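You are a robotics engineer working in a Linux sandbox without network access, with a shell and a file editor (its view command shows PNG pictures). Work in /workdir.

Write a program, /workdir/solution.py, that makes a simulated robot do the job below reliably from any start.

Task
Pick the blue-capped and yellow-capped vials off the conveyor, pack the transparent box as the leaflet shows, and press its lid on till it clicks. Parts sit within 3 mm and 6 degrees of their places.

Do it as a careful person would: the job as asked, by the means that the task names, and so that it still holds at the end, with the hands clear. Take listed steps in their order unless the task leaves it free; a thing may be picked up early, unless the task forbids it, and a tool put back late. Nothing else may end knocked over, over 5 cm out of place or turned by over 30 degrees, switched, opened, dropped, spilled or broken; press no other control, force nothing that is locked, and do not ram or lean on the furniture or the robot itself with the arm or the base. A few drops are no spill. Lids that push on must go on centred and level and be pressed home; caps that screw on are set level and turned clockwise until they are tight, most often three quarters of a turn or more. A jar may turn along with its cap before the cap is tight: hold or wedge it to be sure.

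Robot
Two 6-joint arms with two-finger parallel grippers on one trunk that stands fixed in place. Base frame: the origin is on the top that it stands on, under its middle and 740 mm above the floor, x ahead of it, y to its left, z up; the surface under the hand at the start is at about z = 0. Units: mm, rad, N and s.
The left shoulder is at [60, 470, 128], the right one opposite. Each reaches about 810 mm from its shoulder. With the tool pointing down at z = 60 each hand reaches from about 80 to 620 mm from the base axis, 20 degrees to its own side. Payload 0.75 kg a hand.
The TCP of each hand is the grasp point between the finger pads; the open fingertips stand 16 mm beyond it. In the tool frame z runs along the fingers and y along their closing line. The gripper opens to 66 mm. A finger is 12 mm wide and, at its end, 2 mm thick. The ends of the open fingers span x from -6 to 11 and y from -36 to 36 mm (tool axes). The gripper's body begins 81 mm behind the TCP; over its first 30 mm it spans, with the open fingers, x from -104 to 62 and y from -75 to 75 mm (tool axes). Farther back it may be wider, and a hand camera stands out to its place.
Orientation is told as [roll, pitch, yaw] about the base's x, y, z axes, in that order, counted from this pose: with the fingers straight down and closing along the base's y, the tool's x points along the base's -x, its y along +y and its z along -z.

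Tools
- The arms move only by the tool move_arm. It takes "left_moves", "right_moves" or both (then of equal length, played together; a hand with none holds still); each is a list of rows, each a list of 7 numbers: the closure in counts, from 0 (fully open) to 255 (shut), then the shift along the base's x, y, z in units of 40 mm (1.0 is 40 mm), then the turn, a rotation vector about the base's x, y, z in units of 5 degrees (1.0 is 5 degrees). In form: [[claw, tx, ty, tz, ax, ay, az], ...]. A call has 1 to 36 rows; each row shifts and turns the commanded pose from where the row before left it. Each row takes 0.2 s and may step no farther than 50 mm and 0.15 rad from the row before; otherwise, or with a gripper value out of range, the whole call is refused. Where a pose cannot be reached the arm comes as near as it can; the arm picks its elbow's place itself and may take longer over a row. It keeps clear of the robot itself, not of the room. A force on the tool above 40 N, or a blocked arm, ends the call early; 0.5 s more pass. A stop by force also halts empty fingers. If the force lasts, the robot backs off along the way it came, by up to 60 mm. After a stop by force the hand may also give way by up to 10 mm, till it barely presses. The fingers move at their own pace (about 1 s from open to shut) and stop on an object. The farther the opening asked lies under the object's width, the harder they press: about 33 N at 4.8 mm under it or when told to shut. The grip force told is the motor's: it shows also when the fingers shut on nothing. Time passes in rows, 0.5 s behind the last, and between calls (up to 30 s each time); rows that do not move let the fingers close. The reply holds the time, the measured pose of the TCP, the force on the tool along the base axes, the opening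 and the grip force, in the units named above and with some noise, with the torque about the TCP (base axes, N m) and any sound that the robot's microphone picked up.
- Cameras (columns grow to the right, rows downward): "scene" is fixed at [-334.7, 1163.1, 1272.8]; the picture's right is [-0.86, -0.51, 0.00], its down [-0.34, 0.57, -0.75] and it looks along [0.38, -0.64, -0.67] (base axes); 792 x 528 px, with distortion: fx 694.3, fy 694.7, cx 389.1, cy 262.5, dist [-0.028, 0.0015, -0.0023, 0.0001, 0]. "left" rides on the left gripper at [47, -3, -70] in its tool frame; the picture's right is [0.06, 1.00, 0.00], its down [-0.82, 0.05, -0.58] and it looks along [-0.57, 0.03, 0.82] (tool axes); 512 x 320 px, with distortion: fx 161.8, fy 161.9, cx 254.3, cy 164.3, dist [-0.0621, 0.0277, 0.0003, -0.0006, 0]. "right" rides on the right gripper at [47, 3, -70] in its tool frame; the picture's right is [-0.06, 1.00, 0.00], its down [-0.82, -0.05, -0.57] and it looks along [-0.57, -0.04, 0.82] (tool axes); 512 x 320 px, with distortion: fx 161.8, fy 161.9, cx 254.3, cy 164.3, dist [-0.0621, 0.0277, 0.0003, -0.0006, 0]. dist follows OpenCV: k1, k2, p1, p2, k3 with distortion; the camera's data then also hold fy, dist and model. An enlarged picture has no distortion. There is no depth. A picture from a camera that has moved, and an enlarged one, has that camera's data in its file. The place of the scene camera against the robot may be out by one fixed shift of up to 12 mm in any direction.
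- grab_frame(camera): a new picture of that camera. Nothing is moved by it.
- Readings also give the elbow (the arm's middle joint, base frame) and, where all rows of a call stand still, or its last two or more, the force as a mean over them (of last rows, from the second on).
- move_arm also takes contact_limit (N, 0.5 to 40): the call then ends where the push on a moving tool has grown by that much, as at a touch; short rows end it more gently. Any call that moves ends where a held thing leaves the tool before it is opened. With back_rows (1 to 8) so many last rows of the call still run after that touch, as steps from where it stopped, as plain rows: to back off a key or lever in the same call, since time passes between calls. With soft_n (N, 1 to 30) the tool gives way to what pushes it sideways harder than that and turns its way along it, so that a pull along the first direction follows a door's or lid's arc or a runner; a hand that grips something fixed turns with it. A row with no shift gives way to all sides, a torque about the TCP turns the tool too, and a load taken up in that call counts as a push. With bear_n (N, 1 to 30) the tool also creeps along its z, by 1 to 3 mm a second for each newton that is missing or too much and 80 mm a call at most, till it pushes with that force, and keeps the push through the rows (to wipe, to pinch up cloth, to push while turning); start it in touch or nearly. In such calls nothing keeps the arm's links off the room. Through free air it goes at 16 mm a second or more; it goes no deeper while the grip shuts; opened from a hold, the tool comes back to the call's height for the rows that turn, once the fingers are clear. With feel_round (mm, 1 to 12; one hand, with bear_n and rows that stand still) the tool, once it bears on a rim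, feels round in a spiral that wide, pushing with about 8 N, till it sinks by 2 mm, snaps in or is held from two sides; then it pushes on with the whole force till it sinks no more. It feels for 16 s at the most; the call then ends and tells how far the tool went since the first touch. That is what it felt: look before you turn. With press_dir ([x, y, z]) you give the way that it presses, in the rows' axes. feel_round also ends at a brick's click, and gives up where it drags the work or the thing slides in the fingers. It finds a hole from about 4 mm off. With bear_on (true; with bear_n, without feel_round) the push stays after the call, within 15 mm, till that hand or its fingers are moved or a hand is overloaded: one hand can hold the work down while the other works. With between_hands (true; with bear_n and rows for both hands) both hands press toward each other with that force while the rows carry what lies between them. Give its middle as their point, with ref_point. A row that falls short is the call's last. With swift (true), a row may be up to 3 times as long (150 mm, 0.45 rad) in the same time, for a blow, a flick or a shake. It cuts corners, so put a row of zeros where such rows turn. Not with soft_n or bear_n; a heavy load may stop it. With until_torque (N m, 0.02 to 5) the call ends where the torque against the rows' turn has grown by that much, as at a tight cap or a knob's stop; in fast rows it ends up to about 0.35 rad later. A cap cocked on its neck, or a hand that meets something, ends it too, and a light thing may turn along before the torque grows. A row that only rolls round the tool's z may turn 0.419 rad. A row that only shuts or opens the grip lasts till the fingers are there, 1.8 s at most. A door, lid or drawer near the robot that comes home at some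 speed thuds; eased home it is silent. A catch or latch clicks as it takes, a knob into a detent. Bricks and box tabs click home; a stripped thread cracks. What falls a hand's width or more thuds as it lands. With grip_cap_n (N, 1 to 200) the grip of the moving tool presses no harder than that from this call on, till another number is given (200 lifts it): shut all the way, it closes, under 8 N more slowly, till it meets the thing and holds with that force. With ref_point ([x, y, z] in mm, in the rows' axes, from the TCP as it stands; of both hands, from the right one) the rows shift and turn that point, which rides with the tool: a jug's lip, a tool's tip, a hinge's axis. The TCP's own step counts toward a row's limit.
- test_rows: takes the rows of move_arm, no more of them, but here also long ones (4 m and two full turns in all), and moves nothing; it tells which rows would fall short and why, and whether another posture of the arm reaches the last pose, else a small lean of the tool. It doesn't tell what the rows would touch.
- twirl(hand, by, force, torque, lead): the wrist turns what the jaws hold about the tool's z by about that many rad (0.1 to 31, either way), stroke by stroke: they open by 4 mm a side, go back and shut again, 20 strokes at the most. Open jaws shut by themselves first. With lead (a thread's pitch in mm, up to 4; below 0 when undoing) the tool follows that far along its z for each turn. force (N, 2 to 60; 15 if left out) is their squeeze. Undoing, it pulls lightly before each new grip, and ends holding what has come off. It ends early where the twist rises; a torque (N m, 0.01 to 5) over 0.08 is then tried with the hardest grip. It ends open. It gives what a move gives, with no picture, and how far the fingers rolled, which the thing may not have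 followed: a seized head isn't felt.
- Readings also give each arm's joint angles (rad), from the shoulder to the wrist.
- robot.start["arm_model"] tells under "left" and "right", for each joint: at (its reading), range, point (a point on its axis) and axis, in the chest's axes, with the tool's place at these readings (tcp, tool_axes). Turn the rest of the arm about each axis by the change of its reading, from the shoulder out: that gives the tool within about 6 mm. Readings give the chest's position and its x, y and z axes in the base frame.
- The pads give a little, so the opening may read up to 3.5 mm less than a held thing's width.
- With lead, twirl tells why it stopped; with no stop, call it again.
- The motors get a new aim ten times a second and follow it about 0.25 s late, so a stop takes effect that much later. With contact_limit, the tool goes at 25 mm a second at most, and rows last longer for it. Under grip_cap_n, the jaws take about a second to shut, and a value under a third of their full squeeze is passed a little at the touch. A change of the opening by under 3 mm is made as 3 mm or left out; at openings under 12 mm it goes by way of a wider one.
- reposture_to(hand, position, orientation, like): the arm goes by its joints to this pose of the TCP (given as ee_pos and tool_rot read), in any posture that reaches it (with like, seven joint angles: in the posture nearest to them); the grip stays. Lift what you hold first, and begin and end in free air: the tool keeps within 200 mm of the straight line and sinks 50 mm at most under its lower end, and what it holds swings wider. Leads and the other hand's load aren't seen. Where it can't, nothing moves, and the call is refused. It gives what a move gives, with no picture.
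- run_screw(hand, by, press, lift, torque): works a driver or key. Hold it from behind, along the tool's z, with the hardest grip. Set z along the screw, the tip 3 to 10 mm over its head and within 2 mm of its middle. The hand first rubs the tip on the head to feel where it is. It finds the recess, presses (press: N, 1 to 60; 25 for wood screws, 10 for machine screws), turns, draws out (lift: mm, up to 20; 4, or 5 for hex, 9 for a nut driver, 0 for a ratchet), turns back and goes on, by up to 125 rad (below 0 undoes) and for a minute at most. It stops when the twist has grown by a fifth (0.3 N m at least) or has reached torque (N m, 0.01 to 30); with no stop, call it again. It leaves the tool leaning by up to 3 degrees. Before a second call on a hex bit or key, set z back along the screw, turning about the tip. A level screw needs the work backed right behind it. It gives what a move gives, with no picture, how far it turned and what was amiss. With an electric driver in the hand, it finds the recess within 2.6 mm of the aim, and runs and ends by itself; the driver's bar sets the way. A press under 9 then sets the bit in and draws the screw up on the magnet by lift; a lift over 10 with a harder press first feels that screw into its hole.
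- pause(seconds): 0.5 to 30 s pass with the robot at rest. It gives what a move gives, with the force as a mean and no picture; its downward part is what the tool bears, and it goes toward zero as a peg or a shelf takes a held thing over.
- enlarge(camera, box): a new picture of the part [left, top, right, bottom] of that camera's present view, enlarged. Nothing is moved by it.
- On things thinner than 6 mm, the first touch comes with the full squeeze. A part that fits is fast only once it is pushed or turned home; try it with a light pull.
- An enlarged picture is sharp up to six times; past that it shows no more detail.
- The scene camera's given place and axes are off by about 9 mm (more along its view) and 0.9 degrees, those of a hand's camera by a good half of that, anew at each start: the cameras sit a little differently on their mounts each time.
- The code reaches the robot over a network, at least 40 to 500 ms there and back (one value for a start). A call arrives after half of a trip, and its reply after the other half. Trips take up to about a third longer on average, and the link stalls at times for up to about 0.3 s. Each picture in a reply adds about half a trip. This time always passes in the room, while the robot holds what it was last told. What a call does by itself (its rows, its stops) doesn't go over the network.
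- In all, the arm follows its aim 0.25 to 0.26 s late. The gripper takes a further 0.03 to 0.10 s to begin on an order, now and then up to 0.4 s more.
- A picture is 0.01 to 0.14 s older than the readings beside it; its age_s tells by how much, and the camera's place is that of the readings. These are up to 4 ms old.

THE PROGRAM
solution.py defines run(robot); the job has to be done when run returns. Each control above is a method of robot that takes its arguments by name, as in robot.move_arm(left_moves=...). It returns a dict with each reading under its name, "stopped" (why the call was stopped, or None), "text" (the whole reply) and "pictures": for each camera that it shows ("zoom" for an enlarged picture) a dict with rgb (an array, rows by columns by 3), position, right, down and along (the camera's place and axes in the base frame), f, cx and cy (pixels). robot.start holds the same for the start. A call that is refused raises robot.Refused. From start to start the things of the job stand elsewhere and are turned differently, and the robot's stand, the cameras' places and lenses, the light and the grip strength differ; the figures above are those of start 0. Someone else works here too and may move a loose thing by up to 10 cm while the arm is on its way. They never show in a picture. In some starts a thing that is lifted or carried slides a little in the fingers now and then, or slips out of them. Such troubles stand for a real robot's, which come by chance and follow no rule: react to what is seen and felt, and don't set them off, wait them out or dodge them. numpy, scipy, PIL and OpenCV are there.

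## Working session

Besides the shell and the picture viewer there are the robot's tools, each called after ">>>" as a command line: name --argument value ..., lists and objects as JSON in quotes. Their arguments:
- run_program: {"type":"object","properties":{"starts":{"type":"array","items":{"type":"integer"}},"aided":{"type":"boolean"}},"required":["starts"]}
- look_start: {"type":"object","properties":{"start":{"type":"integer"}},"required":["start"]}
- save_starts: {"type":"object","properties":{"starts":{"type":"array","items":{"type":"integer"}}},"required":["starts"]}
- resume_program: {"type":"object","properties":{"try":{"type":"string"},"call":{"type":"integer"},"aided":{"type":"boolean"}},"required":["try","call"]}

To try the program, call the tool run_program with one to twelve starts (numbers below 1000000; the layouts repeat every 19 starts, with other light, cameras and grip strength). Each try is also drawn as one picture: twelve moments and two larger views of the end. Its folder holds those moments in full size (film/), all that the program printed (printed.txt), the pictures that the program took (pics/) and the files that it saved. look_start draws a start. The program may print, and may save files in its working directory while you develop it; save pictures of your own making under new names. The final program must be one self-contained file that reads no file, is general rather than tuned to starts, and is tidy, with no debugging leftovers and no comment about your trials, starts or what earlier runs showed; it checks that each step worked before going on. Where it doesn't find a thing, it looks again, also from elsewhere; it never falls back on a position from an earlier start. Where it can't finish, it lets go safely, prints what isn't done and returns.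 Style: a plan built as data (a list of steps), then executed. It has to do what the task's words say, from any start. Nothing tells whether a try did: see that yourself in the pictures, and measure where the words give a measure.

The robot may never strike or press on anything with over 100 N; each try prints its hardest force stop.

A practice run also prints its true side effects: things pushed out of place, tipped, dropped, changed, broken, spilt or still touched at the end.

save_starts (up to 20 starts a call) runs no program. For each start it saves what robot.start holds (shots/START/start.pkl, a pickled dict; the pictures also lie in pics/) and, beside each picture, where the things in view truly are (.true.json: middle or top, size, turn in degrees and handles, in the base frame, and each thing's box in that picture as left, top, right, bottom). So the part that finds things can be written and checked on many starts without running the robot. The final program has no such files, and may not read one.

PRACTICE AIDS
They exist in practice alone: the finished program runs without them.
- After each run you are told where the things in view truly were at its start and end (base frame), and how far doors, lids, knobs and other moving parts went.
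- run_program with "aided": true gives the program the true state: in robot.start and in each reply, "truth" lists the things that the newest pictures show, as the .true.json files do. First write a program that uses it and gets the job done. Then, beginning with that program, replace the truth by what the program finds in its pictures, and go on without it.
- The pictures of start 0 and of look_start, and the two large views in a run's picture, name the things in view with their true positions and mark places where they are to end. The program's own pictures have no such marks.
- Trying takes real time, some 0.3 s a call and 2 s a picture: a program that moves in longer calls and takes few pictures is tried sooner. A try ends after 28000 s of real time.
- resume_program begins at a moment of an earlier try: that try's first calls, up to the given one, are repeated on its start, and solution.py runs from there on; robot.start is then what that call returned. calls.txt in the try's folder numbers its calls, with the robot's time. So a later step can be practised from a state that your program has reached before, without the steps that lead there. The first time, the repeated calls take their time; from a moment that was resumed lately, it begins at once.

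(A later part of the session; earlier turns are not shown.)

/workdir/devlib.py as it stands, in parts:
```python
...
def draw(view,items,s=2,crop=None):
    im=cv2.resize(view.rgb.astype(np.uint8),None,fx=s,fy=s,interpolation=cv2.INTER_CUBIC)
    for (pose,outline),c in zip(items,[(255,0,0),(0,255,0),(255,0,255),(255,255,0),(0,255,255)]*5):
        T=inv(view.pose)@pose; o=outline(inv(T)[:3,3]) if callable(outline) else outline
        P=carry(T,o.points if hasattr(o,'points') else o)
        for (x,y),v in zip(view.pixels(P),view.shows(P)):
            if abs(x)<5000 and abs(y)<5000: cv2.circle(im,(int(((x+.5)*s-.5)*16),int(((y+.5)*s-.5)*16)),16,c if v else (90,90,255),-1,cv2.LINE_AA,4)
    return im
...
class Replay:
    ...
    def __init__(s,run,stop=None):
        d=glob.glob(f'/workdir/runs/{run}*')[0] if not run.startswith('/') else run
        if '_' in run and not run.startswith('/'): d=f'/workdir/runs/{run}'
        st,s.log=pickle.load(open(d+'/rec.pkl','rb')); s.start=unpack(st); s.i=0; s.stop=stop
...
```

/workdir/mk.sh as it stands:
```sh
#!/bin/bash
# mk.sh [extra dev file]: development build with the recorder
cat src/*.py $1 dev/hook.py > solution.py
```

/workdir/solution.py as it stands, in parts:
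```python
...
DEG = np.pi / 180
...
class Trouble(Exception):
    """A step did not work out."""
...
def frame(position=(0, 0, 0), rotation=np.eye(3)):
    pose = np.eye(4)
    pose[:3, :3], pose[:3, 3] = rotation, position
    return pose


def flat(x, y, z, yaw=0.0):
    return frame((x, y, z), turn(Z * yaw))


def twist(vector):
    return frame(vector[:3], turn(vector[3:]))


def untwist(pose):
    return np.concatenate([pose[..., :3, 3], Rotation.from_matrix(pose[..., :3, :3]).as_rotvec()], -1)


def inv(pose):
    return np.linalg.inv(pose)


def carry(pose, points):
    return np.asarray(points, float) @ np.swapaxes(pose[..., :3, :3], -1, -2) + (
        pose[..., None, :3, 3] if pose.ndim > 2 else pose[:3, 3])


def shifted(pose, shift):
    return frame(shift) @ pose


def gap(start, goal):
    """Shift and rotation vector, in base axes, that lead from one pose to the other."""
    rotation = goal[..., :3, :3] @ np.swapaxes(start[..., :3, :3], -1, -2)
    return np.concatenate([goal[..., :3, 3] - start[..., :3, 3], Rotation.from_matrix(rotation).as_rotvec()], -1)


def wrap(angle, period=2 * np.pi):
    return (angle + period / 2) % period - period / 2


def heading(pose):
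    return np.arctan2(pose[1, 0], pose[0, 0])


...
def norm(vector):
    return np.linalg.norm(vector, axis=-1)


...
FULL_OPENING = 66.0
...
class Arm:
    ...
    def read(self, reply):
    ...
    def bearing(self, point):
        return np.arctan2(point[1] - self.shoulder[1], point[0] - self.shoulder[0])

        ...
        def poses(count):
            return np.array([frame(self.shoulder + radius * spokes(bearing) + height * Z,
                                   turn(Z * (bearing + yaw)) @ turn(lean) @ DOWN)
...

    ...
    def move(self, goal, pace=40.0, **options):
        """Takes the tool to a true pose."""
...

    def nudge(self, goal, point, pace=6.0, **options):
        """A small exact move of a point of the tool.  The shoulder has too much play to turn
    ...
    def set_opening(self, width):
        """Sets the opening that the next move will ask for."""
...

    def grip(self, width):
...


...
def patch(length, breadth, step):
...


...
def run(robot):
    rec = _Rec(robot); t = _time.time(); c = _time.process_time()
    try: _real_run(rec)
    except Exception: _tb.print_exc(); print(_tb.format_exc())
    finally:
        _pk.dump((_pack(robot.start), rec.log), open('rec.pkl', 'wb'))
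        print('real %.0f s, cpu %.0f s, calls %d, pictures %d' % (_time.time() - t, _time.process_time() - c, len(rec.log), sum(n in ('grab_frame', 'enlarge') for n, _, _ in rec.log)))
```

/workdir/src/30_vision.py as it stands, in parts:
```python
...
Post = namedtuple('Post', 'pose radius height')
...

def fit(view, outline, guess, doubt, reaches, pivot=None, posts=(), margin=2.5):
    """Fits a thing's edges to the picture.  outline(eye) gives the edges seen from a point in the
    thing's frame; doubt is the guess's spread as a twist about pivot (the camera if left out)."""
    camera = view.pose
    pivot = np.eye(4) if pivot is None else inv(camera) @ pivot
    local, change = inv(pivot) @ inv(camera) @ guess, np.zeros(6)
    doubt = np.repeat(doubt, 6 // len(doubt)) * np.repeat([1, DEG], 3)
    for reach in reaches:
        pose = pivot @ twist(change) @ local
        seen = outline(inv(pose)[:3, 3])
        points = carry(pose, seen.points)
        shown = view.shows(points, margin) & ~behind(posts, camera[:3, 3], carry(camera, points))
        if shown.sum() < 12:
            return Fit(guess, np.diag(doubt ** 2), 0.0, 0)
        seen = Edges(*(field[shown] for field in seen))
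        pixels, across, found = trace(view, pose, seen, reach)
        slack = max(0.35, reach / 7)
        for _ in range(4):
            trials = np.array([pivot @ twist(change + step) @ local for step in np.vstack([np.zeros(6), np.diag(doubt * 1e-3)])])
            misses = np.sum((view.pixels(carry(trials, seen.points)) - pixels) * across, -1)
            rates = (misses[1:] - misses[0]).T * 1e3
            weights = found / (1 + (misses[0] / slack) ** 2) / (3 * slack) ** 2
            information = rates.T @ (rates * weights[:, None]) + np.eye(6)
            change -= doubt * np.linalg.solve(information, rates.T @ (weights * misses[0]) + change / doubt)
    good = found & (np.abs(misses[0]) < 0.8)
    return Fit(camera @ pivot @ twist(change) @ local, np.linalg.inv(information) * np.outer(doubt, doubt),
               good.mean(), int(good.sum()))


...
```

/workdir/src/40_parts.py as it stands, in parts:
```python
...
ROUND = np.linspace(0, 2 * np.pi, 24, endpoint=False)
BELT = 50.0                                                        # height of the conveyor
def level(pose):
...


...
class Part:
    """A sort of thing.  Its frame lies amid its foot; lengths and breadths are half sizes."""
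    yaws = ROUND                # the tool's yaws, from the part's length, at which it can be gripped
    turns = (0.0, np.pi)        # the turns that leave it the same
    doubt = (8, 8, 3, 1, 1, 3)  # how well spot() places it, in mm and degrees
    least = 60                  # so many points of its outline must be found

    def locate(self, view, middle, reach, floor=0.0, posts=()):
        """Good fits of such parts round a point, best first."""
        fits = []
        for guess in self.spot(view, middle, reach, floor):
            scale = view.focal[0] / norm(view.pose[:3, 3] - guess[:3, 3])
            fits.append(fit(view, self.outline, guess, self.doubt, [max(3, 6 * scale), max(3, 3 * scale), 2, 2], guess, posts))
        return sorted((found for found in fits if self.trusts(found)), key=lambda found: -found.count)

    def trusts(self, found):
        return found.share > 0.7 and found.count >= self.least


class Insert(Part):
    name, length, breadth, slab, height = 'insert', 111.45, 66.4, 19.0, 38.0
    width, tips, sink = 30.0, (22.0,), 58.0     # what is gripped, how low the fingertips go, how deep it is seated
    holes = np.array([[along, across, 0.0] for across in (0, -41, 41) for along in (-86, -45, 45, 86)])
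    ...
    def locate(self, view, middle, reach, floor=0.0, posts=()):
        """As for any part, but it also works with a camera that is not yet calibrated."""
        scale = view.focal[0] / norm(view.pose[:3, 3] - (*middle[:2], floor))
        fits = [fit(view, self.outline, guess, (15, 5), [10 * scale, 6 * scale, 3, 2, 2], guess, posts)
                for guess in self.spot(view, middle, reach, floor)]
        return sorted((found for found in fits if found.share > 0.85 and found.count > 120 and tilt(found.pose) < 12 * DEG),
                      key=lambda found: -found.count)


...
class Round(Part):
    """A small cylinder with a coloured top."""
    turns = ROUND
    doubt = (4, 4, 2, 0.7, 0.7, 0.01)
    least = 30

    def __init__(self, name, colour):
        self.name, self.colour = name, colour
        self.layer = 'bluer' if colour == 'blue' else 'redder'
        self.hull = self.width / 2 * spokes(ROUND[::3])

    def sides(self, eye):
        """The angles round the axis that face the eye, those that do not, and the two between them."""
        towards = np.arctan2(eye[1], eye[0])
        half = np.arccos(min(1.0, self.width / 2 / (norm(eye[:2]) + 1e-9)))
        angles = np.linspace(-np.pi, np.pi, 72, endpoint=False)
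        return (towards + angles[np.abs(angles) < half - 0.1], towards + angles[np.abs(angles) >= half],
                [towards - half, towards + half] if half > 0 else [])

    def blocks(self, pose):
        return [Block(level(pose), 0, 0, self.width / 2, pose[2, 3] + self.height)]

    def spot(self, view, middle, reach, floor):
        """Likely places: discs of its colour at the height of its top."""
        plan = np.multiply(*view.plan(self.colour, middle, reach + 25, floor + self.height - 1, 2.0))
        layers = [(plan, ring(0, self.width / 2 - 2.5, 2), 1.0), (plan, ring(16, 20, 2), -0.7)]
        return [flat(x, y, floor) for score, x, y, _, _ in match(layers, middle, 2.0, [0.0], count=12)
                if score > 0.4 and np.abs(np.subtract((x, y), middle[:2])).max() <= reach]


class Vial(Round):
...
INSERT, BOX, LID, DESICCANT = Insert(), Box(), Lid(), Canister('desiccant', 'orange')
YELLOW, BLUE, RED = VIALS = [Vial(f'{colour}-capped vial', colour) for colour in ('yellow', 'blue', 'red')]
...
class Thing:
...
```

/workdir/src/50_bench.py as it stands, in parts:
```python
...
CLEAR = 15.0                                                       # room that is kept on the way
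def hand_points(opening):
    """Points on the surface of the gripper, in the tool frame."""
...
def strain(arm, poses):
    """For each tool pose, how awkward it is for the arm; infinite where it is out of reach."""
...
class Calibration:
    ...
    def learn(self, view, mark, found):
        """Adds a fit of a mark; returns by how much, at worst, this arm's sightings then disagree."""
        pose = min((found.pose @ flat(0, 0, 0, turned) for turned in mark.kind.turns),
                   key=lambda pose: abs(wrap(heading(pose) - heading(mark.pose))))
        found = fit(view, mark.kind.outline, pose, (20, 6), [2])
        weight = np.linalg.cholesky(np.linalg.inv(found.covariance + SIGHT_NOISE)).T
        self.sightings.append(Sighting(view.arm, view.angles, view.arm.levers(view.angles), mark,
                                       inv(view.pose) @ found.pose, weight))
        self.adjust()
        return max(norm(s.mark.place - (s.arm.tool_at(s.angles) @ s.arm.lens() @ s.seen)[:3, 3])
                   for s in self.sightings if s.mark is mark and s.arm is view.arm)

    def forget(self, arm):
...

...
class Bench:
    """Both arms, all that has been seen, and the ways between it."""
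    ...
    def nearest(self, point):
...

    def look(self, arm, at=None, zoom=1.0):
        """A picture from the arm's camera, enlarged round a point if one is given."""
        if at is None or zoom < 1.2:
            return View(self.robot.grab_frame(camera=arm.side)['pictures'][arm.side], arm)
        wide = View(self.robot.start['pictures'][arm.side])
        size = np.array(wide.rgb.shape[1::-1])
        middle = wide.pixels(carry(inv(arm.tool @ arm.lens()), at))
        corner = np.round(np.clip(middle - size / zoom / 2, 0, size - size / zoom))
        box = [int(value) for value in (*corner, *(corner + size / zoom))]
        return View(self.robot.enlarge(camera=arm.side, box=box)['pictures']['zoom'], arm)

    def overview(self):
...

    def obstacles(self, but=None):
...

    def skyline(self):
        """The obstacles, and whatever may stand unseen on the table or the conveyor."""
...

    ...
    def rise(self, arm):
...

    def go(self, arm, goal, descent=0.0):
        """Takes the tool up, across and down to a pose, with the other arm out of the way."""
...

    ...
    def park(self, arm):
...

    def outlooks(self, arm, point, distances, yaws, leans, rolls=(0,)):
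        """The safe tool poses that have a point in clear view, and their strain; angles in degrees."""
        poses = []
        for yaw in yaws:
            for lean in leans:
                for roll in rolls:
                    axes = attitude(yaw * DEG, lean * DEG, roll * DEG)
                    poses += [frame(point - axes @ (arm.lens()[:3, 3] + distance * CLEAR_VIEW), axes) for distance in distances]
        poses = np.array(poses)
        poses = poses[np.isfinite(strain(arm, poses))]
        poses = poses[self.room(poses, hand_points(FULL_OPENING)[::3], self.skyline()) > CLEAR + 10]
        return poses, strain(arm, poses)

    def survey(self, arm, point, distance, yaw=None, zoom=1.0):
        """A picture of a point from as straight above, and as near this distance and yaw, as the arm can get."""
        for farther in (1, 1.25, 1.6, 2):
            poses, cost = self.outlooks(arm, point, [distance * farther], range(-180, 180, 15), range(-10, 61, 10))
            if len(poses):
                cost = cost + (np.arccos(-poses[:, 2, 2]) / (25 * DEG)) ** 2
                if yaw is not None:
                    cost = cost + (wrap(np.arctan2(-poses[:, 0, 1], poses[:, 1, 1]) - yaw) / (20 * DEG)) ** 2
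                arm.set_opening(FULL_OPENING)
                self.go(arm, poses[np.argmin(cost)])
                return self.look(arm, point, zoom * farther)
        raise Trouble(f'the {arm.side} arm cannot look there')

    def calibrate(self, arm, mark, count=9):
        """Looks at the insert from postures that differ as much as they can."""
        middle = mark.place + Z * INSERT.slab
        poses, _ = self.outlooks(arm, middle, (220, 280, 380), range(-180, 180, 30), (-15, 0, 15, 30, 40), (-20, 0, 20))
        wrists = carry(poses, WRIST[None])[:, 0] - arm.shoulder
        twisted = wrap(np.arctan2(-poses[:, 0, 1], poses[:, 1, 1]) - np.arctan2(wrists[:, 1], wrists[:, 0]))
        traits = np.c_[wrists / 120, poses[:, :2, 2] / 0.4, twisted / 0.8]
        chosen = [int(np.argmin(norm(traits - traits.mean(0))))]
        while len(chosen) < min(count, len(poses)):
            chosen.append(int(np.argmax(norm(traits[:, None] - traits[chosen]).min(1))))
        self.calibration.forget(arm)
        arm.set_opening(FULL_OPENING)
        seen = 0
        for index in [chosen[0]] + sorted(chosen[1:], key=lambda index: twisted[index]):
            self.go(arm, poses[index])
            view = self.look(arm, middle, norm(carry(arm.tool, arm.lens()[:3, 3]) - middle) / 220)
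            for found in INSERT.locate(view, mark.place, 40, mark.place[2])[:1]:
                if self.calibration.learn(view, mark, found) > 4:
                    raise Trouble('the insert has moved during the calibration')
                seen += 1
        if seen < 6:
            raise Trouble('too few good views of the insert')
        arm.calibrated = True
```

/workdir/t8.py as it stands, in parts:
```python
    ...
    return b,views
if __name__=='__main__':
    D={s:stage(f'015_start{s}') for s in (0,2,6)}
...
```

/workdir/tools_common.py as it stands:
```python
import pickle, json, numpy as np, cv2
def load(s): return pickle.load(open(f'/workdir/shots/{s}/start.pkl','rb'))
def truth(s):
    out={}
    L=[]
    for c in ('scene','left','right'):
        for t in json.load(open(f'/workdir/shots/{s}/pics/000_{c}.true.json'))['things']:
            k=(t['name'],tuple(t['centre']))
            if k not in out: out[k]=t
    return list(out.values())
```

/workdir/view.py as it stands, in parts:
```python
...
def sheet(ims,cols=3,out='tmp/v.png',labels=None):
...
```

```bash
cd /workdir && python3 - <<'E'
s=open('src/50_bench.py').read()
s=s.replace("poses = poses[self.room(poses, hand_points(FULL_OPENING)[::3], self.skyline()) > CLEAR + 10]",
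"poses = poses[self.room(poses, hand_points(FULL_OPENING)[::3], self.skyline()) > (CLEAR + 10 if arm.calibrated else 40)]")
s=s.replace("""        middle = mark.place + Z * INSERT.slab
""","""        self.calibration.forget(arm)
        middle = mark.place + Z * INSERT.slab
""").replace("""        self.calibration.forget(arm)
        arm.set_opening(FULL_OPENING)
        seen = 0""","""        arm.set_opening(FULL_OPENING)
        seen = 0""")
open('src/50_bench.py','w').write(s)
E
cat > src/60_hands.py <<'E'


# ---------------------------------------------------------------- picking up and seating

LEANS = np.array([0, 10, 20, 30, 40]) * DEG
LIFT = 80.0                     # about so far a part is lifted from, and lowered to, its place


def posts_of(things):
    return [Post(thing.pose, thing.kind.width / 2 + 0.7, thing.kind.height + 0.5) for thing in things if isinstance(thing.kind, Round)]


class Hands:
    """Takes parts up and seats them, measuring as it goes."""

    def __init__(self, bench):
        self.bench = bench

    def cost(self, arm, poses, opening, but=None):
        """For each tool pose, how awkward and how cramped it is."""
        cost = strain(arm, poses) + strain(arm, shifted(poses, Z * LIFT))
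        reached = np.isfinite(cost)
        room = self.bench.room(poses[reached], hand_points(opening), self.bench.obstacles(but))
        cost[reached] += np.where(room > 0.3, (np.maximum(5 - room, 0) / 2) ** 2, np.inf)
        return cost

    def choose_grasp(self, arm, thing, seat):
        """The cost of the best grasp that also serves at the seat, and that grasp in the thing's frame."""
        kind = thing.kind
        grasps = np.array([[[arm.grasp(tips, yaw, lean) for yaw in kind.yaws] for lean in LEANS] for tips in kind.tips])
        taking = self.cost(arm, thing.pose @ grasps, kind.width + 14, thing)
        seating = self.cost(arm, seat @ grasps, kind.width + 5, thing)
        seating = np.min([np.roll(seating, round(turned / (2 * np.pi) * len(kind.yaws)), 2) for turned in kind.turns], 0)
        cost = taking + seating + ((LEANS[:, None] - kind.lean) / (15 * DEG)) ** 2 + np.arange(len(kind.tips))[:, None, None] * 0.7
        return cost.min(), grasps[np.unravel_index(np.argmin(cost), cost.shape)]

    def choose_turn(self, arm, seat, held):
        """The seat, turned so that the hand has the most ease with a thing that it holds like this."""
        seats = np.array([seat @ flat(0, 0, 0, turned) for turned in held.kind.turns])
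        cost = self.cost(arm, seats @ inv(held.pose), held.kind.width + 5)
        if np.isinf(cost.min()):
            raise Trouble(f'the {held.kind.name} cannot be seated as it is held')
        return seats[np.argmin(cost)]

    def pick(self, arm, thing, grasp):
        bench, kind = self.bench, thing.kind
        arm.set_opening(kind.width + 14)
        bench.go(arm, shifted(thing.pose @ grasp, Z * (kind.height - kind.tips[0] + 16)), 20)
        view = bench.look(arm, carry(thing.pose, Z * kind.height * 0.7), kind.zoom)
        others = [other for other in bench.things if other is not thing]
        found = fit(view, kind.outline, thing.pose, kind.doubt, reaches(view, thing.pose, 7), thing.pose, posts_of(others))
        if not kind.trusts(found):
            found = next(iter(kind.locate(view, thing.place, 12, thing.place[2], posts_of(others))), None)
        if found is None or norm(found.pose[:2, 3] - thing.place[:2]) > 15:
            bench.things.remove(thing)
            raise Trouble(f'the {kind.name} is no longer where it was')
        pose = kind.turned_like(level(found.pose), thing.pose)
        arm.move(shifted(pose @ grasp, Z * (kind.height - kind.tips[0] + 6)), pose @ grasp, pace=8.0)
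        if norm(gap(arm.tool, pose @ grasp)[:3]) > 4:
            raise Trouble(f'the fingers do not get down round the {kind.name}')
        arm.grip(0)
        bench.things.remove(thing)
        if not kind.width - 5 < arm.width < kind.width + 2:
            raise Trouble(f'the fingers have not closed on the {kind.name}')
        held = inv(arm.tool) @ pose
        across = carry(held, Z * (inv(pose) @ arm.tool @ arm.pinch)[2, 3])[1]
        arm.load = Thing(kind, shifted(held, Y * (arm.pad[1] - across)))
        bench.rise(arm)

    def measure_load(self, view):
        """Finds how the load lies in the fingers, in which it may have slid and swung."""
        arm, kind = view.arm, view.arm.load.kind
        pinch, best = arm.tool @ arm.pinch, None
        for slide, swing in [(0, 0)] + [(slide, swing) for slide in (0, 7) for swing in range(-30, 31, 6)]:
            guess = pinch @ twist([0, 0, slide, 0, swing * DEG, 0]) @ inv(arm.pinch) @ arm.load.pose
            found = fit(view, kind.outline, guess, (3, 1.5, 3, 1.5, 4, 2), reaches(view, guess, 4), pinch)
            if best is None and kind.trusts(found) and found.share > 0.85:
                best = found
                break
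            best = found if best is None or found.count > best.count else best
        if not kind.trusts(best):
            raise Trouble(f'the {kind.name} cannot be made out in the fingers')
        arm.load.pose = inv(arm.tool) @ best.pose
        return best

    def inspect(self, arm, holder, spot):
        """Measures the load and, where the picture shows it, the holder; gives the load's seat, which is at spot in the holder."""
        kind = arm.load.kind
        view = self.bench.look(arm, carry(arm.tool @ arm.load.pose, Z * kind.height * 0.3), kind.zoom)
        held = self.measure_load(view)
        pose = holder.pose
        if holder.kind is INSERT:
            posts = posts_of([Thing(kind, held.pose), *self.bench.things])
            found = fit(view, INSERT.outline, pose, (2, 2, 1.5, 0.3, 0.3, 0.7), reaches(view, pose, 3), pose, posts)
            pose = found.pose if found.share > 0.6 and found.count > 20 else pose
        return pose @ spot

    def seat(self, arm, holder, spot):
        """Lowers the load to a pose given in the holder's frame."""
        bench, load = self.bench, arm.load

        def lower(height, touching=False):
            arm.nudge(shifted(seat, Z * height) @ inv(load.pose), load.place, touching=touching)

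        def offset():
            return gap(seat, arm.tool @ load.pose)

        sink = load.kind.sink
        seat = self.choose_turn(arm, holder.pose @ spot, load)
        spot = inv(holder.pose) @ seat
        bench.go(arm, shifted(seat, Z * (sink + 24)) @ inv(load.pose), 20)
        for attempt in range(4):
            seat = self.inspect(arm, holder, spot)
            lower(sink + 11)
            seat = self.inspect(arm, holder, spot)
            for height in (6, 4.5, 3):
                lower(sink + height)
                if norm(offset()[:2]) < 0.35:
                    break
            lower(max(sink - 9, 1), True)
            seat = self.inspect(arm, holder, spot)
            if offset()[2] < sink - 3:
                break
            arm.move(shifted(arm.tool, Z * 30), pace=10.0)
            arm.move(shifted(seat, Z * (sink + 20)) @ inv(load.pose), pace=6.0)
        else:
            raise Trouble(f'the {load.kind.name} does not go in')
        for _ in range(3):
            if offset()[2] > 2:
                lower(0.5, True)
        return seat

    def release(self, arm):
        arm.grip(arm.load.kind.width + 5)
        arm.load = None
        self.bench.rise(arm)
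E
cat > src/70_job.py <<'E'


# ---------------------------------------------------------------- the steps of the job

class Job:
    def __init__(self, robot):
        self.bench = Bench(robot)
        self.hands = Hands(self.bench)
        self.box = self.insert = None
        self.packed = {}                        # by the number of its hole

    def known(self, kind):
        return [thing for thing in self.bench.things if thing.kind is kind and thing not in self.packed.values()]

    def note(self, kind, found, floor):
        """Keeps a thing that has been seen, in place of what was believed to stand there."""
        thing = Thing(kind, flat(*found.pose[:2, 3], floor, heading(found.pose)))
        self.bench.things = [other for other in self.bench.things
                             if other.kind is not kind or (kind in VIALS and norm(other.place - thing.place) > 18)] + [thing]
        return thing

    def search(self, kind, places, distance):
        for x, y in places:
            place = np.array([x, y, 0.0])
            arm = self.bench.nearest(place)
            if not arm.calibrated and kind is not INSERT:
                arm = next(arm for arm in self.bench.arms if arm.calibrated)
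            for found in kind.locate(self.bench.survey(arm, place, distance), place, 200)[:1]:
                return self.note(kind, found, 0.0)
        raise Trouble(f'the {kind.name} is nowhere to be seen')

    def find_insert(self):
        for arm in self.bench.arms[::-1]:
            self.bench.park(arm)
        hints = [pose[:2, 3] for pose in INSERT.spot(self.bench.overview(), (180, 350), 300, 0.0)[:1]]
        self.insert = self.search(INSERT, hints + [(200, 250), (200, 480), (60, 250), (200, -250), (200, -480)], 330)
        self.bench.calibrate(self.bench.nearest(self.insert.place), self.insert)

    def find_box(self):
        bench = self.bench
        arm = bench.nearest(self.insert.place)
        box = self.search(BOX, [(235, 0), (235, -120), (235, 120)], 400)
        middle = box.place + Z * BOX.height / 2
        for yaw in (0, -60, 60):
            view = bench.survey(arm, middle, 270, arm.bearing(middle) + yaw * DEG)
            for found in BOX.locate(view, box.place, 15)[:1]:
                bench.calibration.learn(view, box, found)
                break
            else:
                raise Trouble('the box is not where it seemed to be')
        self.box = box

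    def survey_conveyor(self):
        bench = self.bench
        for arm in bench.arms:
            for y in (130, 400) if arm.calibrated else ():
                place = np.array([bench.conveyor or 380.0, arm.sign * y, BELT + Vial.height])
                view = bench.survey(arm, place, 240, -arm.sign * 10 * DEG)
                for kind in VIALS:
                    for found in kind.locate(view, place, 180, BELT):
                        self.note(kind, found, BELT)
        vials = [thing for kind in VIALS for thing in self.known(kind)]
        if len(vials) < 2:
            raise Trouble('no vials are to be seen')
        bench.conveyor = np.median([vial.place[0] for vial in vials])

    def transfer(self, arm, thing, grasp, holder, spot):
        self.hands.pick(arm, thing, grasp)
        seat = self.hands.seat(arm, holder, spot)
        self.hands.release(arm)
        return seat

    def pack_insert(self):
        bench, spot = self.bench, frame(Z * BOX.floor)
        if not self.known(INSERT):
            self.insert = self.search(INSERT, [self.insert.place[:2]], 300)
        arm = bench.nearest(self.insert.place)
        cost, grasp = self.hands.choose_grasp(arm, self.insert, self.box.pose @ spot)
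        seat = self.hands.choose_turn(arm, self.box.pose @ spot, Thing(INSERT, inv(grasp)))
        arm.set_opening(FULL_OPENING)
        bench.go(arm, shifted(seat @ grasp, Z * (INSERT.sink + 12)), 20)
        view = bench.look(arm)
        bench.calibration.learn(view, self.box, fit(view, BOX.outline, self.box.pose, (3, 1), [6, 3, 2, 2], self.box.pose))
        seat = self.transfer(arm, self.insert, grasp, self.box, spot)
        insert = None
        for yaw in (-45, 45):
            view = bench.survey(arm, seat[:3, 3] + Z * INSERT.slab, 230, arm.bearing(seat[:3, 3]) + yaw * DEG)
            found = INSERT.locate(view, seat[:3, 3], 20, BOX.floor)[0]
            insert = insert or self.note(INSERT, found, BOX.floor)
            bench.calibration.learn(view, insert, found)
        self.insert = insert

    def calibrate_other_arm(self):
        for arm in self.bench.arms:
            if not arm.calibrated:
                self.bench.calibrate(arm, self.insert)
        self.bench.things = [self.box, self.insert]

    def pack_vial(self, kind, holes):
        bench = self.bench
        vials, holes = self.known(kind), [hole for hole in holes if hole not in self.packed]
        spots = [frame(INSERT.holes[hole]) for hole in holes]
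        costs = []
        for arm in bench.arms:
            grasps = np.array([[arm.grasp(kind.tips[0], yaw, lean) for yaw in ROUND] for lean in LEANS])
            def ease(pose):
                return (strain(arm, pose @ grasps) + strain(arm, shifted(pose @ grasps, Z * LIFT))).min(1)
            taking, seating = np.array([ease(vial.pose) for vial in vials]), np.array([ease(self.insert.pose @ spot) for spot in spots])
            costs.append((taking[:, None] + seating + ((LEANS - kind.lean) / (15 * DEG)) ** 2).min(2))
        costs = np.minimum(costs, 1e4)
        pairs = sorted(zip(*linear_sum_assignment(costs.min(0))), key=lambda pair: -costs.min(0)[pair])
        vial, hole = pairs[0]
        arm = bench.arms[np.argmin(costs[:, vial, hole])]
        cost, grasp = self.hands.choose_grasp(arm, vials[vial], self.insert.pose @ spots[hole])
        seat = self.transfer(arm, vials[vial], grasp, self.insert, spots[hole])
        self.packed[holes[hole]] = Thing(kind, self.insert.pose @ spots[hole])
        bench.things.append(self.packed[holes[hole]])
        bench.look(arm, seat[:3, 3] + Z * 30, 2)

    def recover(self):
        for arm in self.bench.arms:
            if arm.load and arm.width < 5:
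                arm.load = None
            if arm.load:
                raise SystemError('holding')
            arm.grip(max(arm.width + 6, 30))
            self.bench.rise(arm)
E
cat > src/90_plan.py <<'E'


# ---------------------------------------------------------------- the plan

Step = namedtuple('Step', 'title action arguments', defaults=[()])
MIDDLE_ROW, OUTER_ROWS = range(4), range(4, 12)
PLAN = [
    Step('find the insert and calibrate the arm beside it', Job.find_insert),
    Step('find the box', Job.find_box),
    Step('find the conveyor', Job.survey_conveyor),
    Step('put the insert into the box', Job.pack_insert),
    Step('calibrate the other arm', Job.calibrate_other_arm),
    Step('find the vials', Job.survey_conveyor),
    *(Step(f'put yellow-capped vial {number + 1} into the middle row', Job.pack_vial, (YELLOW, MIDDLE_ROW)) for number in range(4)),
    *(Step(f'put blue-capped vial {number + 1} into an outer row', Job.pack_vial, (BLUE, OUTER_ROWS)) for number in range(8)),
]
TRIES = 3


def run(robot):
    job = Job(robot)
    for index, step in enumerate(PLAN):
        for _ in range(TRIES):
            try:
                step.action(job, *step.arguments)
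                break
            except Trouble as trouble:
                print(f'{step.title}: {trouble}')
                job.recover()
        else:
            print('Not done:', '; '.join(step.title for step in PLAN[index:]))
            return
E
python3 - <<'E'
s=open('/workdir/src/40_parts.py').read()
s=s.replace('''    least = 60                  # so many points of its outline must be found
''','''    least = 60                  # so many points of its outline must be found
    lean, zoom = 0.0, 1.0       # the best lean of the tool, and the best enlargement of pictures, at close quarters
''')
s=s.replace('''            scale = view.focal[0] / norm(view.pose[:3, 3] - guess[:3, 3])
            fits.append(fit(view, self.outline, guess, self.doubt, [max(3, 6 * scale), max(3, 3 * scale), 2, 2], guess, posts))
''','''            fits.append(fit(view, self.outline, guess, self.doubt, reaches(view, guess, 6), guess, posts))
''')
s=s.replace('''        fits = []
        for guess in self.spot(view, middle, reach, floor):
            fits.append(fit(view, self.outline, guess, self.doubt, reaches(view, guess, 6), guess, posts))
''','''        fits = [fit(view, self.outline, guess, self.doubt, reaches(view, guess, 6), guess, posts)
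                for guess in self.spot(view, middle, reach, floor)]
''')
s=s.replace('''        return found.share > 0.7 and found.count >= self.least
''','''        return found.share > 0.7 and found.count >= self.least

    def turned_like(self, pose, other):
        """Of the poses that look the same as this one, the nearest to the other."""
        return min((pose @ flat(0, 0, 0, turned) for turned in self.turns), key=lambda pose: abs(wrap(heading(pose) - heading(other))))
''')
s=s.replace('''    least = 30
''','''    least = 30
    lean, zoom = 12 * DEG, 2.0
''')
s=s.replace('''        scale = view.focal[0] / norm(view.pose[:3, 3] - (*middle[:2], floor))
        fits = [fit(view, self.outline, guess, (15, 5), [10 * scale, 6 * scale, 3, 2, 2], guess, posts)''','''        fits = [fit(view, self.outline, guess, (15, 5), reaches(view, guess, 10), guess, posts)''')
open('/workdir/src/40_parts.py','w').write(s)
s=open('/workdir/src/30_vision.py').read()
s=s.replace('''def fit(view,''','''def reaches(view, pose, distance):
    """How many pixels to search, round by round, for a thing that may be this far from a pose."""
    pixels = distance * view.focal[0] / norm(view.pose[:3, 3] - pose[:3, 3])
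    return [max(3, pixels), max(3, 0.55 * pixels), 3, 2, 2]


def fit(view,''').replace("def fit(view, outline, guess, doubt, reaches, pivot","def fit(view, outline, guess, doubt, searches, pivot").replace("for reach in reaches:","for reach in searches:")
open('/workdir/src/30_vision.py','w').write(s)
s=open('/workdir/src/50_bench.py').read()
s=s.replace('''        pose = min((found.pose @ flat(0, 0, 0, turned) for turned in mark.kind.turns),
                   key=lambda pose: abs(wrap(heading(pose) - heading(mark.pose))))
        found = fit(view, mark.kind.outline, pose, (20, 6), [2])
''','''        found = fit(view, mark.kind.outline, mark.kind.turned_like(found.pose, mark.pose), (20, 6), [2])
''')
open('/workdir/src/50_bench.py','w').write(s)
E
cat > dev/hook.py <<'E'

# ================= development only =================
import pickle as _pk, time as _time, traceback as _tb
np.set_printoptions(precision=2, suppress=True, linewidth=200)
_real_run = run
_LOG = []; _STATE = {'rec': None}
def _say(*a):
    rec = _STATE['rec']; _LOG.append('[%d] ' % (len(rec.log) if isinstance(rec, _Rec) else rec.i if rec else 0) + ' '.join(str(x) for x in a))
_U = np.repeat([1, DEG], 3)
def _wrap(cls, name, after):
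    old = getattr(cls, name)
    def new(self, *a, **k):
        try: r = old(self, *a, **k)
        except Trouble as t:
            _say('  !', name, t); raise
        after(self, r, *a, **k); return r
    setattr(cls, name, new)
def _lean(R): return np.arccos(-R[2, 2]) / DEG
_wrap(Hands, 'choose_grasp', lambda s, r, arm, thing, seat: _say('grasp', arm.side, thing.kind.name, thing.place, '->', seat[:3, 3], 'cost %.1f lean %.0f z %.1f' % (r[0], _lean(r[1]), r[1][2, 3])))
_wrap(Hands, 'pick', lambda s, r, arm, *a: _say('  picked width', arm.width, 'held', untwist(inv(arm.pinch) @ arm.load.pose)[:3]))
def _ml(s, r, view):
    h = inv(view.arm.pinch) @ view.arm.load.pose; ax = h[:3, 2]; t = -h[2, 3] / ax[2]
    _say('  load at pinch x,y %.2f %.2f height %.1f swing %.1f roll %.1f share %.2f n %d w %.1f' % (*(h[:3, 3] + t * ax)[:2], t, np.arctan2(ax[0], -ax[2]) / DEG, np.arcsin(ax[1]) / DEG, r.share, r.count, view.arm.width))
_wrap(Hands, 'measure_load', _ml)
_wrap(Hands, 'inspect', lambda s, r, arm, holder, spot: _say('  inspect off', gap(r, arm.tool @ arm.load.pose) / _U, 'seat vs mark', gap(holder.pose @ spot, r)[:3]))
_wrap(Arm, 'nudge', lambda s, r, goal, point, **k: _say('    nudge miss', gap(goal @ frame(point), s.tool @ frame(point)) / _U, 'z %.1f' % carry(s.tool, point)[2], 'F', s.force))
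_wrap(Calibration, 'learn', lambda s, r, view, mark, found: _say('learn', view.arm.side, mark.kind.name, '%.2f' % r, mark.place, '%.2f' % (heading(mark.pose) / DEG), 'share %.2f n %d' % (found.share, found.count)))
_wrap(Job, 'survey_conveyor', lambda s, r: _say('survey', s.bench.conveyor, [(t.kind.name[0], *np.round(t.place[:2]).astype(int).tolist()) for t in s.bench.things if t.kind in VIALS]))
class _Rec:
    def __init__(s, robot): s._r = robot; s.log = []; s.start = robot.start; s.Refused = robot.Refused
    def __getattr__(s, name):
        f = getattr(s._r, name)
        def call(**k):
            r = f(**k); s.log.append((name, k, _pack(r)))
            extra = [l for l in r['text'].split('\n') if 'sound' in l or 'stopped' in l or 'short' in l or 'reach' in l]
            if extra: _say('   ##', extra)
            return r
        return call
def _pack(r):
    r = dict(r)
    if r.get('pictures'): r['pictures'] = {c: {**p, 'rgb': cv2.imencode('.png', np.asarray(p['rgb']))[1]} for c, p in r['pictures'].items()}
    return r
def run(robot):
    rec = _STATE['rec'] = _Rec(robot); t = _time.time(); c = _time.process_time()
    try: _real_run(rec)
    except Exception: print(_tb.format_exc()[-700:])
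    finally:
        _pk.dump((_pack(robot.start), rec.log), open('rec.pkl', 'wb')); open('log.txt', 'w').write('\n'.join(_LOG) + '\n')
        print('real %.0f s, cpu %.0f s, calls %d, pictures %d' % (_time.time() - t, _time.process_time() - c, len(rec.log), sum(n in ('grab_frame', 'enlarge') for n, _, _ in rec.log)))
E
./mk.sh; python3 -m pyflakes solution.py 2>&1 | head
```

```text
python3.13: No module named pyflakes
```

>>> run_program --starts '[18]'

```text
start 18: the program ran to its end; ended at 329 s after 156 calls; force stops 0; side effects: none; picture: runs/016_start18/film.png
truly, at the start (base frame, mm): vial insert middle [127.0, 235.0, 19.0], turned -65.0 degrees; blue-capped sample vial middle [435.0, 325.0, 74.0], turned -102.0 degrees; blue-capped sample vial middle [436.0, 265.0, 74.0], turned -87.0 degrees; yellow-capped solvent vial middle [421.0, 383.0, 74.0], turned -111.0 degrees; blue-capped sample vial middle [432.0, 152.0, 74.0], turned -117.0 degrees; blue-capped sample vial middle [421.0, 82.0, 74.0], turned 57.0 degrees; yellow-capped solvent vial middle [429.0, 33.0, 74.0], turned -91.0 degrees; blue-capped sample vial middle [426.0, -26.0, 74.0], turned -84.0 degrees; blue-capped sample vial middle [434.0, -146.0, 74.0], turned -117.0 degrees; yellow-capped solvent vial middle [434.0, -207.0, 74.0], turned -138.0 degrees; blue-capped sample vial middle [428.0, -278.0, 74.0], turned -89.0 degrees; blue-capped sample vial middle [427.0, -325.0, 74.0], turned -108.0 degrees; yellow-capped solvent vial middle [428.0, -387.0, 74.0], turned -125.0 degrees; desiccant canister middle [297.0, -186.0, 16.0], turned 4.0 degrees; transparent lid middle [267.0, -340.0, 16.0], turned 151.0 degrees; red-capped sample vial middle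 [434.0, -84.0, 74.0], turned -134.0 degrees
truly, at the end (base frame, mm): vial insert middle [274.0, -26.0, 23.0], turned -90.0 degrees; blue-capped sample vial middle [435.0, 325.0, 74.0], turned -102.0 degrees; blue-capped sample vial middle [436.0, 265.0, 74.0], turned -87.0 degrees; yellow-capped solvent vial middle [421.0, 383.0, 74.0], turned -111.0 degrees; blue-capped sample vial middle [432.0, 152.0, 74.0], turned -117.0 degrees; blue-capped sample vial middle [421.0, 82.0, 74.0], turned 57.0 degrees; yellow-capped solvent vial middle [274.0, 60.0, 31.0], turned -136.0 degrees; blue-capped sample vial middle [426.0, -26.0, 74.0], turned -84.0 degrees; blue-capped sample vial middle [434.0, -146.0, 74.0], turned -117.0 degrees; yellow-capped solvent vial middle [434.0, -207.0, 74.0], turned -138.0 degrees; blue-capped sample vial middle [428.0, -278.0, 74.0], turned -89.0 degrees; blue-capped sample vial middle [427.0, -325.0, 74.0], turned -108.0 degrees; yellow-capped solvent vial middle [274.0, -112.0, 31.0], turned -51.0 degrees; desiccant canister middle [297.0, -186.0, 16.0], turned 4.0 degrees; transparent lid middle [267.0, -340.0, 16.0], turned 151.0 degrees; large transparent box middle [275.0, -25.0, 31.0], turned -90.0 degrees
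find the insert and calibrate the arm beside it: the left arm has no clear way
Traceback (most recent call last):
  File "solution.py", line 1301, in run
    try: _real_run(rec)
         ~~~~~~~~~^^^^^
  File "solution.py", line 1249, in run
    step.action(job, *step.arguments)
    ~~~~~~~~~~~^^^^^^^^^^^^^^^^^^^^^^
  File "solution.py", line 1206, in pack_vial
    costs.append((taking[:, None] + seating + ((LEANS - kind.lean) / (15 * DEG)) ** 2).min(2))
                  ~~~~~~~~~~~~~~~~^~~~~~~~~
ValueError: operands could not be broadcast together with shapes (0,1) (2,5) 

real 478 s, cpu 24 s, calls 156, pictures 52
```

```bash
cd /workdir && cat runs/016_start18/log.txt | cut -c1-260
```

```text
[7] learn left insert 0.02 [131.87 239.16   0.  ] 116.61 share 1.00 n 395
[9] learn left insert 0.05 [131.33 236.09   0.  ] 115.72 share 1.00 n 415
[11] learn left insert 0.07 [133.08 237.92   0.  ] 115.43 share 1.00 n 413
[21] learn left insert 0.02 [132.6  238.76   0.  ] 116.65 share 1.00 n 377
[23] learn left insert 0.05 [130.39 240.05   0.  ] 115.94 share 0.99 n 342
[26] learn left insert 0.13 [132.58 237.72   0.  ] 115.43 share 1.00 n 445
[28] learn left insert 0.35 [133.16 237.67   0.  ] 115.40 share 1.00 n 456
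[30] learn left insert 0.36 [133.11 237.56   0.  ] 115.39 share 1.00 n 456
[32] learn left insert 0.32 [133.16 237.6    0.  ] 115.40 share 1.00 n 456
[34] learn left insert 0.32 [133.18 237.67   0.  ] 115.44 share 1.00 n 416
[36] learn left insert 0.40 [133.16 237.6    0.  ] 115.42 share 1.00 n 450
[38] learn left insert 0.40 [133.19 237.59   0.  ] 115.43 share 1.00 n 411
[42] learn left box 0.33 [282.4  -21.91   0.  ] 90.33 share 1.00 n 176
[44] learn left box 0.95 [282.51 -21.86   0.  ] 90.39 share 0.93 n 186
[46] learn left box 0.98 [282.53 -21.91   0.  ] 90.38 share 0.99 n 231
[50] grasp left insert [133.23 237.5    0.  ] -> [282.53 -21.91   4.  ] cost 0.9 lean 10 z 39.4
[53] learn left box 1.20 [282.56 -21.71   0.  ] 90.36 share 0.97 n 126
[60]   picked width 28.8 held [ 6.29  0.   29.22]
[63]   load at pinch x,y 1.93 0.45 height 29.2 swing -9.6 roll -0.0 share 1.00 n 129 w 28.8
[63]   inspect off [ 0.26  0.44 77.65  0.59 -0.1  -0.26] seat vs mark [0. 0. 0.]
[64]     nudge miss [-0.06  0.15  0.22  0.2   0.15  0.22] z 73.2 F [  7.2 -15.6   1.5]
[65]   load at pinch x,y 1.90 0.36 height 29.3 swing -9.5 roll -0.1 share 1.00 n 129 w 28.8
[65]   inspect off [-0.11  0.04 69.11  0.11  0.1   0.2 ] seat vs mark [0. 0. 0.]
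[66]     nudge miss [-0.69  0.72 -0.4  -0.04  0.18  0.27] z 67.6 F [  6.8 -14.5   0.3]
[67]     nudge miss [-0.13 -0.56  0.31 -0.44 -0.07  0.1 ] z 66.8 F [  7.1 -14.9   2. ]
[68]     nudge miss [-0.32 -0.3  -0.69 -0.48 -0.08 -0.25] z 64.3 F [  7.3 -14.6   1.6]
[69]     nudge miss [-0.17  0.37  6.14 -0.46 -0.36 -0.12] z 59.1 F [ 2.6 -4.3  4.1]
[70]   load at pinch x,y 1.79 0.29 height 29.5 swing -9.6 roll -0.1 share 1.00 n 128 w 28.8
[70]   inspect off [-0.21  0.27 54.99 -0.41 -0.36 -0.2 ] seat vs mark [0. 0. 0.]
[71]     nudge miss [-1.39  2.47 10.49 -1.22 -0.51  0.18] z 15.0 F [ 0.9 -3.9  4.5]
[72]     nudge miss [ 0.29  1.16  8.88 -0.82 -0.45  0.15] z 13.4 F [-6.7 14.7 -1. ]
[73]     nudge miss [-0.95  0.35  9.   -0.79 -0.55  0.22] z 13.5 F [-2.5  7.7  0.8]
[77] learn left insert 0.17 [281.7  -21.74   4.  ] 90.10 share 1.00 n 337
[79] learn left insert 0.33 [281.64 -21.98   4.  ] 90.11 share 0.95 n 383
[82] learn right insert 0.07 [276.24 -24.13   4.  ] 89.50 share 0.98 n 429
[84] learn right insert 0.14 [274.31 -24.69   4.  ] 89.28 share 0.92 n 307
[86] learn right insert 0.12 [273.83 -25.31   4.  ] 89.23 share 1.00 n 414
[88] learn right insert 0.27 [273.82 -24.98   4.  ] 89.22 share 0.94 n 429
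[90] learn right insert 0.40 [274.02 -25.12   4.  ] 89.25 share 1.00 n 323
[92] learn right insert 0.44 [273.96 -25.19   4.  ] 89.24 share 1.00 n 358
[94] learn right insert 0.49 [273.25 -25.07   4.  ] 89.15 share 0.99 n 445
[96] learn right insert 0.49 [272.96 -25.11   4.  ] 89.11 share 1.00 n 454
[98] learn right insert 0.50 [272.94 -25.11   4.  ] 89.11 share 1.00 n 388
[108] grasp left yellow-capped vial [429.04  32.72  50.  ] -> [274.28  60.88   4.  ] cost 1.9 lean 20 z 48.3
[116]   picked width 20.5 held [16.24  0.13 37.52]
[119]   load at pinch x,y 2.85 -0.12 height 40.6 swing -18.6 roll -0.1 share 1.00 n 94 w 20.5
[119]   inspect off [-1.89 -1.29 48.1  -2.53 -0.43 -0.26] seat vs mark [0.17 0.11 0.29]
[120]     nudge miss [-1.19  1.77 -1.28  0.23 -0.1   0.27] z 33.0 F [-5.2  9.9 -1.6]
[121]   load at pinch x,y 2.72 0.34 height 40.3 swing -18.5 roll -0.1 share 1.00 n 94 w 20.5
[121]   inspect off [-0.7   1.43 28.95  0.16 -0.1   0.24] seat vs mark [0.14 0.27 0.34]
[122]     nudge miss [ 0.84  0.09 -0.1  -0.23  0.16  0.14] z 29.2 F [-0.1  0.   2.9]
[123]     nudge miss [-0.04  0.6  -0.26  0.05 -0.1   0.11] z 27.6 F [ 0.8 -0.5  5.4]
[124]     nudge miss [-0.24 -0.   -0.77  0.16  0.01 -0.04] z 25.6 F [-4.2  6.5  0.9]
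[125]     nudge miss [-0.72 -0.94 -0.1  -0.07  0.12 -0.18] z 14.2 F [ 0.  -2.5  4. ]
[126]   load at pinch x,y 2.96 0.24 height 40.5 swing -18.6 roll -0.2 share 0.91 n 86 w 20.5
[126]   inspect off [-0.79 -1.18  9.64 -0.03  0.09 -0.24] seat vs mark [0.14 0.8  0.4 ]
[127]     nudge miss [-0.63 -1.27  2.73 -0.09  0.09 -0.2 ] z 7.6 F [ 0.8 -2.2  7.1]
[128]     nudge miss [-0.54 -1.57  2.63 -0.2   0.09 -0.14] z 7.5 F [-0.1  0.   8.9]
[129]     nudge miss [-0.4  -1.87  2.63 -0.32  0.03 -0.19] z 7.5 F [ 0.4 -2.1  8.4]
[132] grasp right yellow-capped vial [ 423.57 -388.34   50.  ] -> [ 271.61 -111.1     4.  ] cost 0.3 lean 10 z 47.4
[141]   picked width 22.2 held [ 6.32 -0.26 35.59]
[144]   load at pinch x,y 0.14 -0.03 height 36.5 swing -8.8 roll 0.6 share 1.00 n 88 w 22.2
[144]   inspect off [-0.75 -0.27 43.27  1.86 -0.18  0.06] seat vs mark [-0.    0.45  0.28]
[145]     nudge miss [ 1.33  0.26 -0.44  0.2  -0.21  0.06] z 33.8 F [ -4.7 -10.   -1.8]
[146]   load at pinch x,y -0.18 -0.17 height 36.5 swing -8.6 roll 0.5 share 1.00 n 88 w 22.2
[146]   inspect off [ 1.55  0.59 29.62  0.33 -0.1   0.07] seat vs mark [-0.15  0.53  0.3 ]
[147]     nudge miss [-1.03 -0.62  0.57 -0.1   0.22 -0.01] z 29.9 F [1.9 0.6 4.4]
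[148]     nudge miss [-0.18 -0.24 -0.78 -0.17 -0.02 -0.07] z 27.0 F [2.5 1.6 3.6]
[149]     nudge miss [ 0.29 -0.18  1.28  0.09 -0.22 -0.1 ] z 15.6 F [1.2 4.6 4. ]
[150]   load at pinch x,y -0.06 0.08 height 36.5 swing -8.7 roll 0.5 share 1.00 n 89 w 22.5
[150]   inspect off [-0.08  0.14 11.51 -0.03 -0.24 -0.06] seat vs mark [0. 0. 0.]
[151]     nudge miss [ 0.23  0.8   2.39  0.46 -0.37 -0.3 ] z 6.9 F [ 1.4  2.3 11.4]
[152]     nudge miss [ 0.35  1.13  2.42  0.58 -0.26 -0.29] z 6.9 F [-5.3 -7.   3.3]
[153]     nudge miss [ 0.73  1.22  2.5   0.36 -0.38 -0.  ] z 7.0 F [-6.4 -9.5  2.4]
```

```bash
cd /workdir && cat > rp.py <<'E'
# replay a run with the solution that made it (or the present sources); keeps views and fits
import sys, types, importlib.util
from devlib import *
def replay(run, present=False, patch=None, stop=None):
    d=f'/workdir/runs/{run}'
    text=(src+open('/workdir/dev/hook.py').read()) if present else open(d+'/solution.py').read()
    m=types.ModuleType('m'); sys.modules['m']=m; exec(compile(text,'m','exec'),m.__dict__)
    rob=Replay(run,stop); m._STATE['rec']=rob; m.views={}; m.fits=[]; m.jobs=[]
    ol=m.Bench.look
    def look(s,*a,**k):
        v=ol(s,*a,**k); v.call=rob.i; m.views[rob.i]=v; v.pose0=v.pose; v.tool0=v.arm.tool; v.load0=v.arm.load and m.Thing(v.arm.load.kind,v.arm.load.pose.copy()); return v
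    m.Bench.look=look
    of=m.fit
    def fit(view,outline,guess,*a,**k):
        r=of(view,outline,guess,*a,**k); m.fits.append((getattr(view,'call',0),outline,inv(view.pose)@guess,r._replace(pose=inv(view.pose)@r.pose))); return r
    m.fit=fit
    oi=m.Job.__init__
    def init(s,r): oi(s,r); m.jobs.append(s)
    m.Job.__init__=init
    if patch: patch(m)
    try: m._real_run(rob)
    except End: pass
    except Exception as e: print('replay error',repr(e))
    m.job=m.jobs[0]; m.rob=rob
    return m
def drawn(m,call,s=1.5,best=True):
    v=m.views[call]; F=[f for f in m.fits if f[0]==call]
    if best:
        G={}
        for f in F:
            k=(f[1].__self__.name,tuple(np.round(f[3].pose[:3,3]/25)))
            if k not in G or f[3].count>=G[k][3].count: G[k]=f
        F=list(G.values())
    im=draw(v,[(v.pose@f[3].pose,f[1]) for f in F],s)
    cv2.putText(im,f'{call} '+' '.join('%s %.2f/%d'%(f[1].__self__.name[:3],f[3].share,f[3].count) for f in F[:6]),(3,14),0,0.45,(255,255,0),1)
    return im
if __name__=='__main__':
    m=replay(sys.argv[1]); calls=eval(sys.argv[2]); s=float(sys.argv[4]) if len(sys.argv)>4 else 1.0
    calls=[min(m.views,key=lambda c:abs(c-x)) for x in calls]
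    sheet([drawn(m,c,s) for c in calls],int(sys.argv[3]) if len(sys.argv)>3 else 3)
E
python3 rp.py 016_start18 "[100,102,104,106,112,119,126,131]" 2 1.5
```

```text
find the insert and calibrate the arm beside it: the left arm has no clear way
replay error ValueError('operands could not be broadcast together with shapes (0,1) (2,5) ')
```

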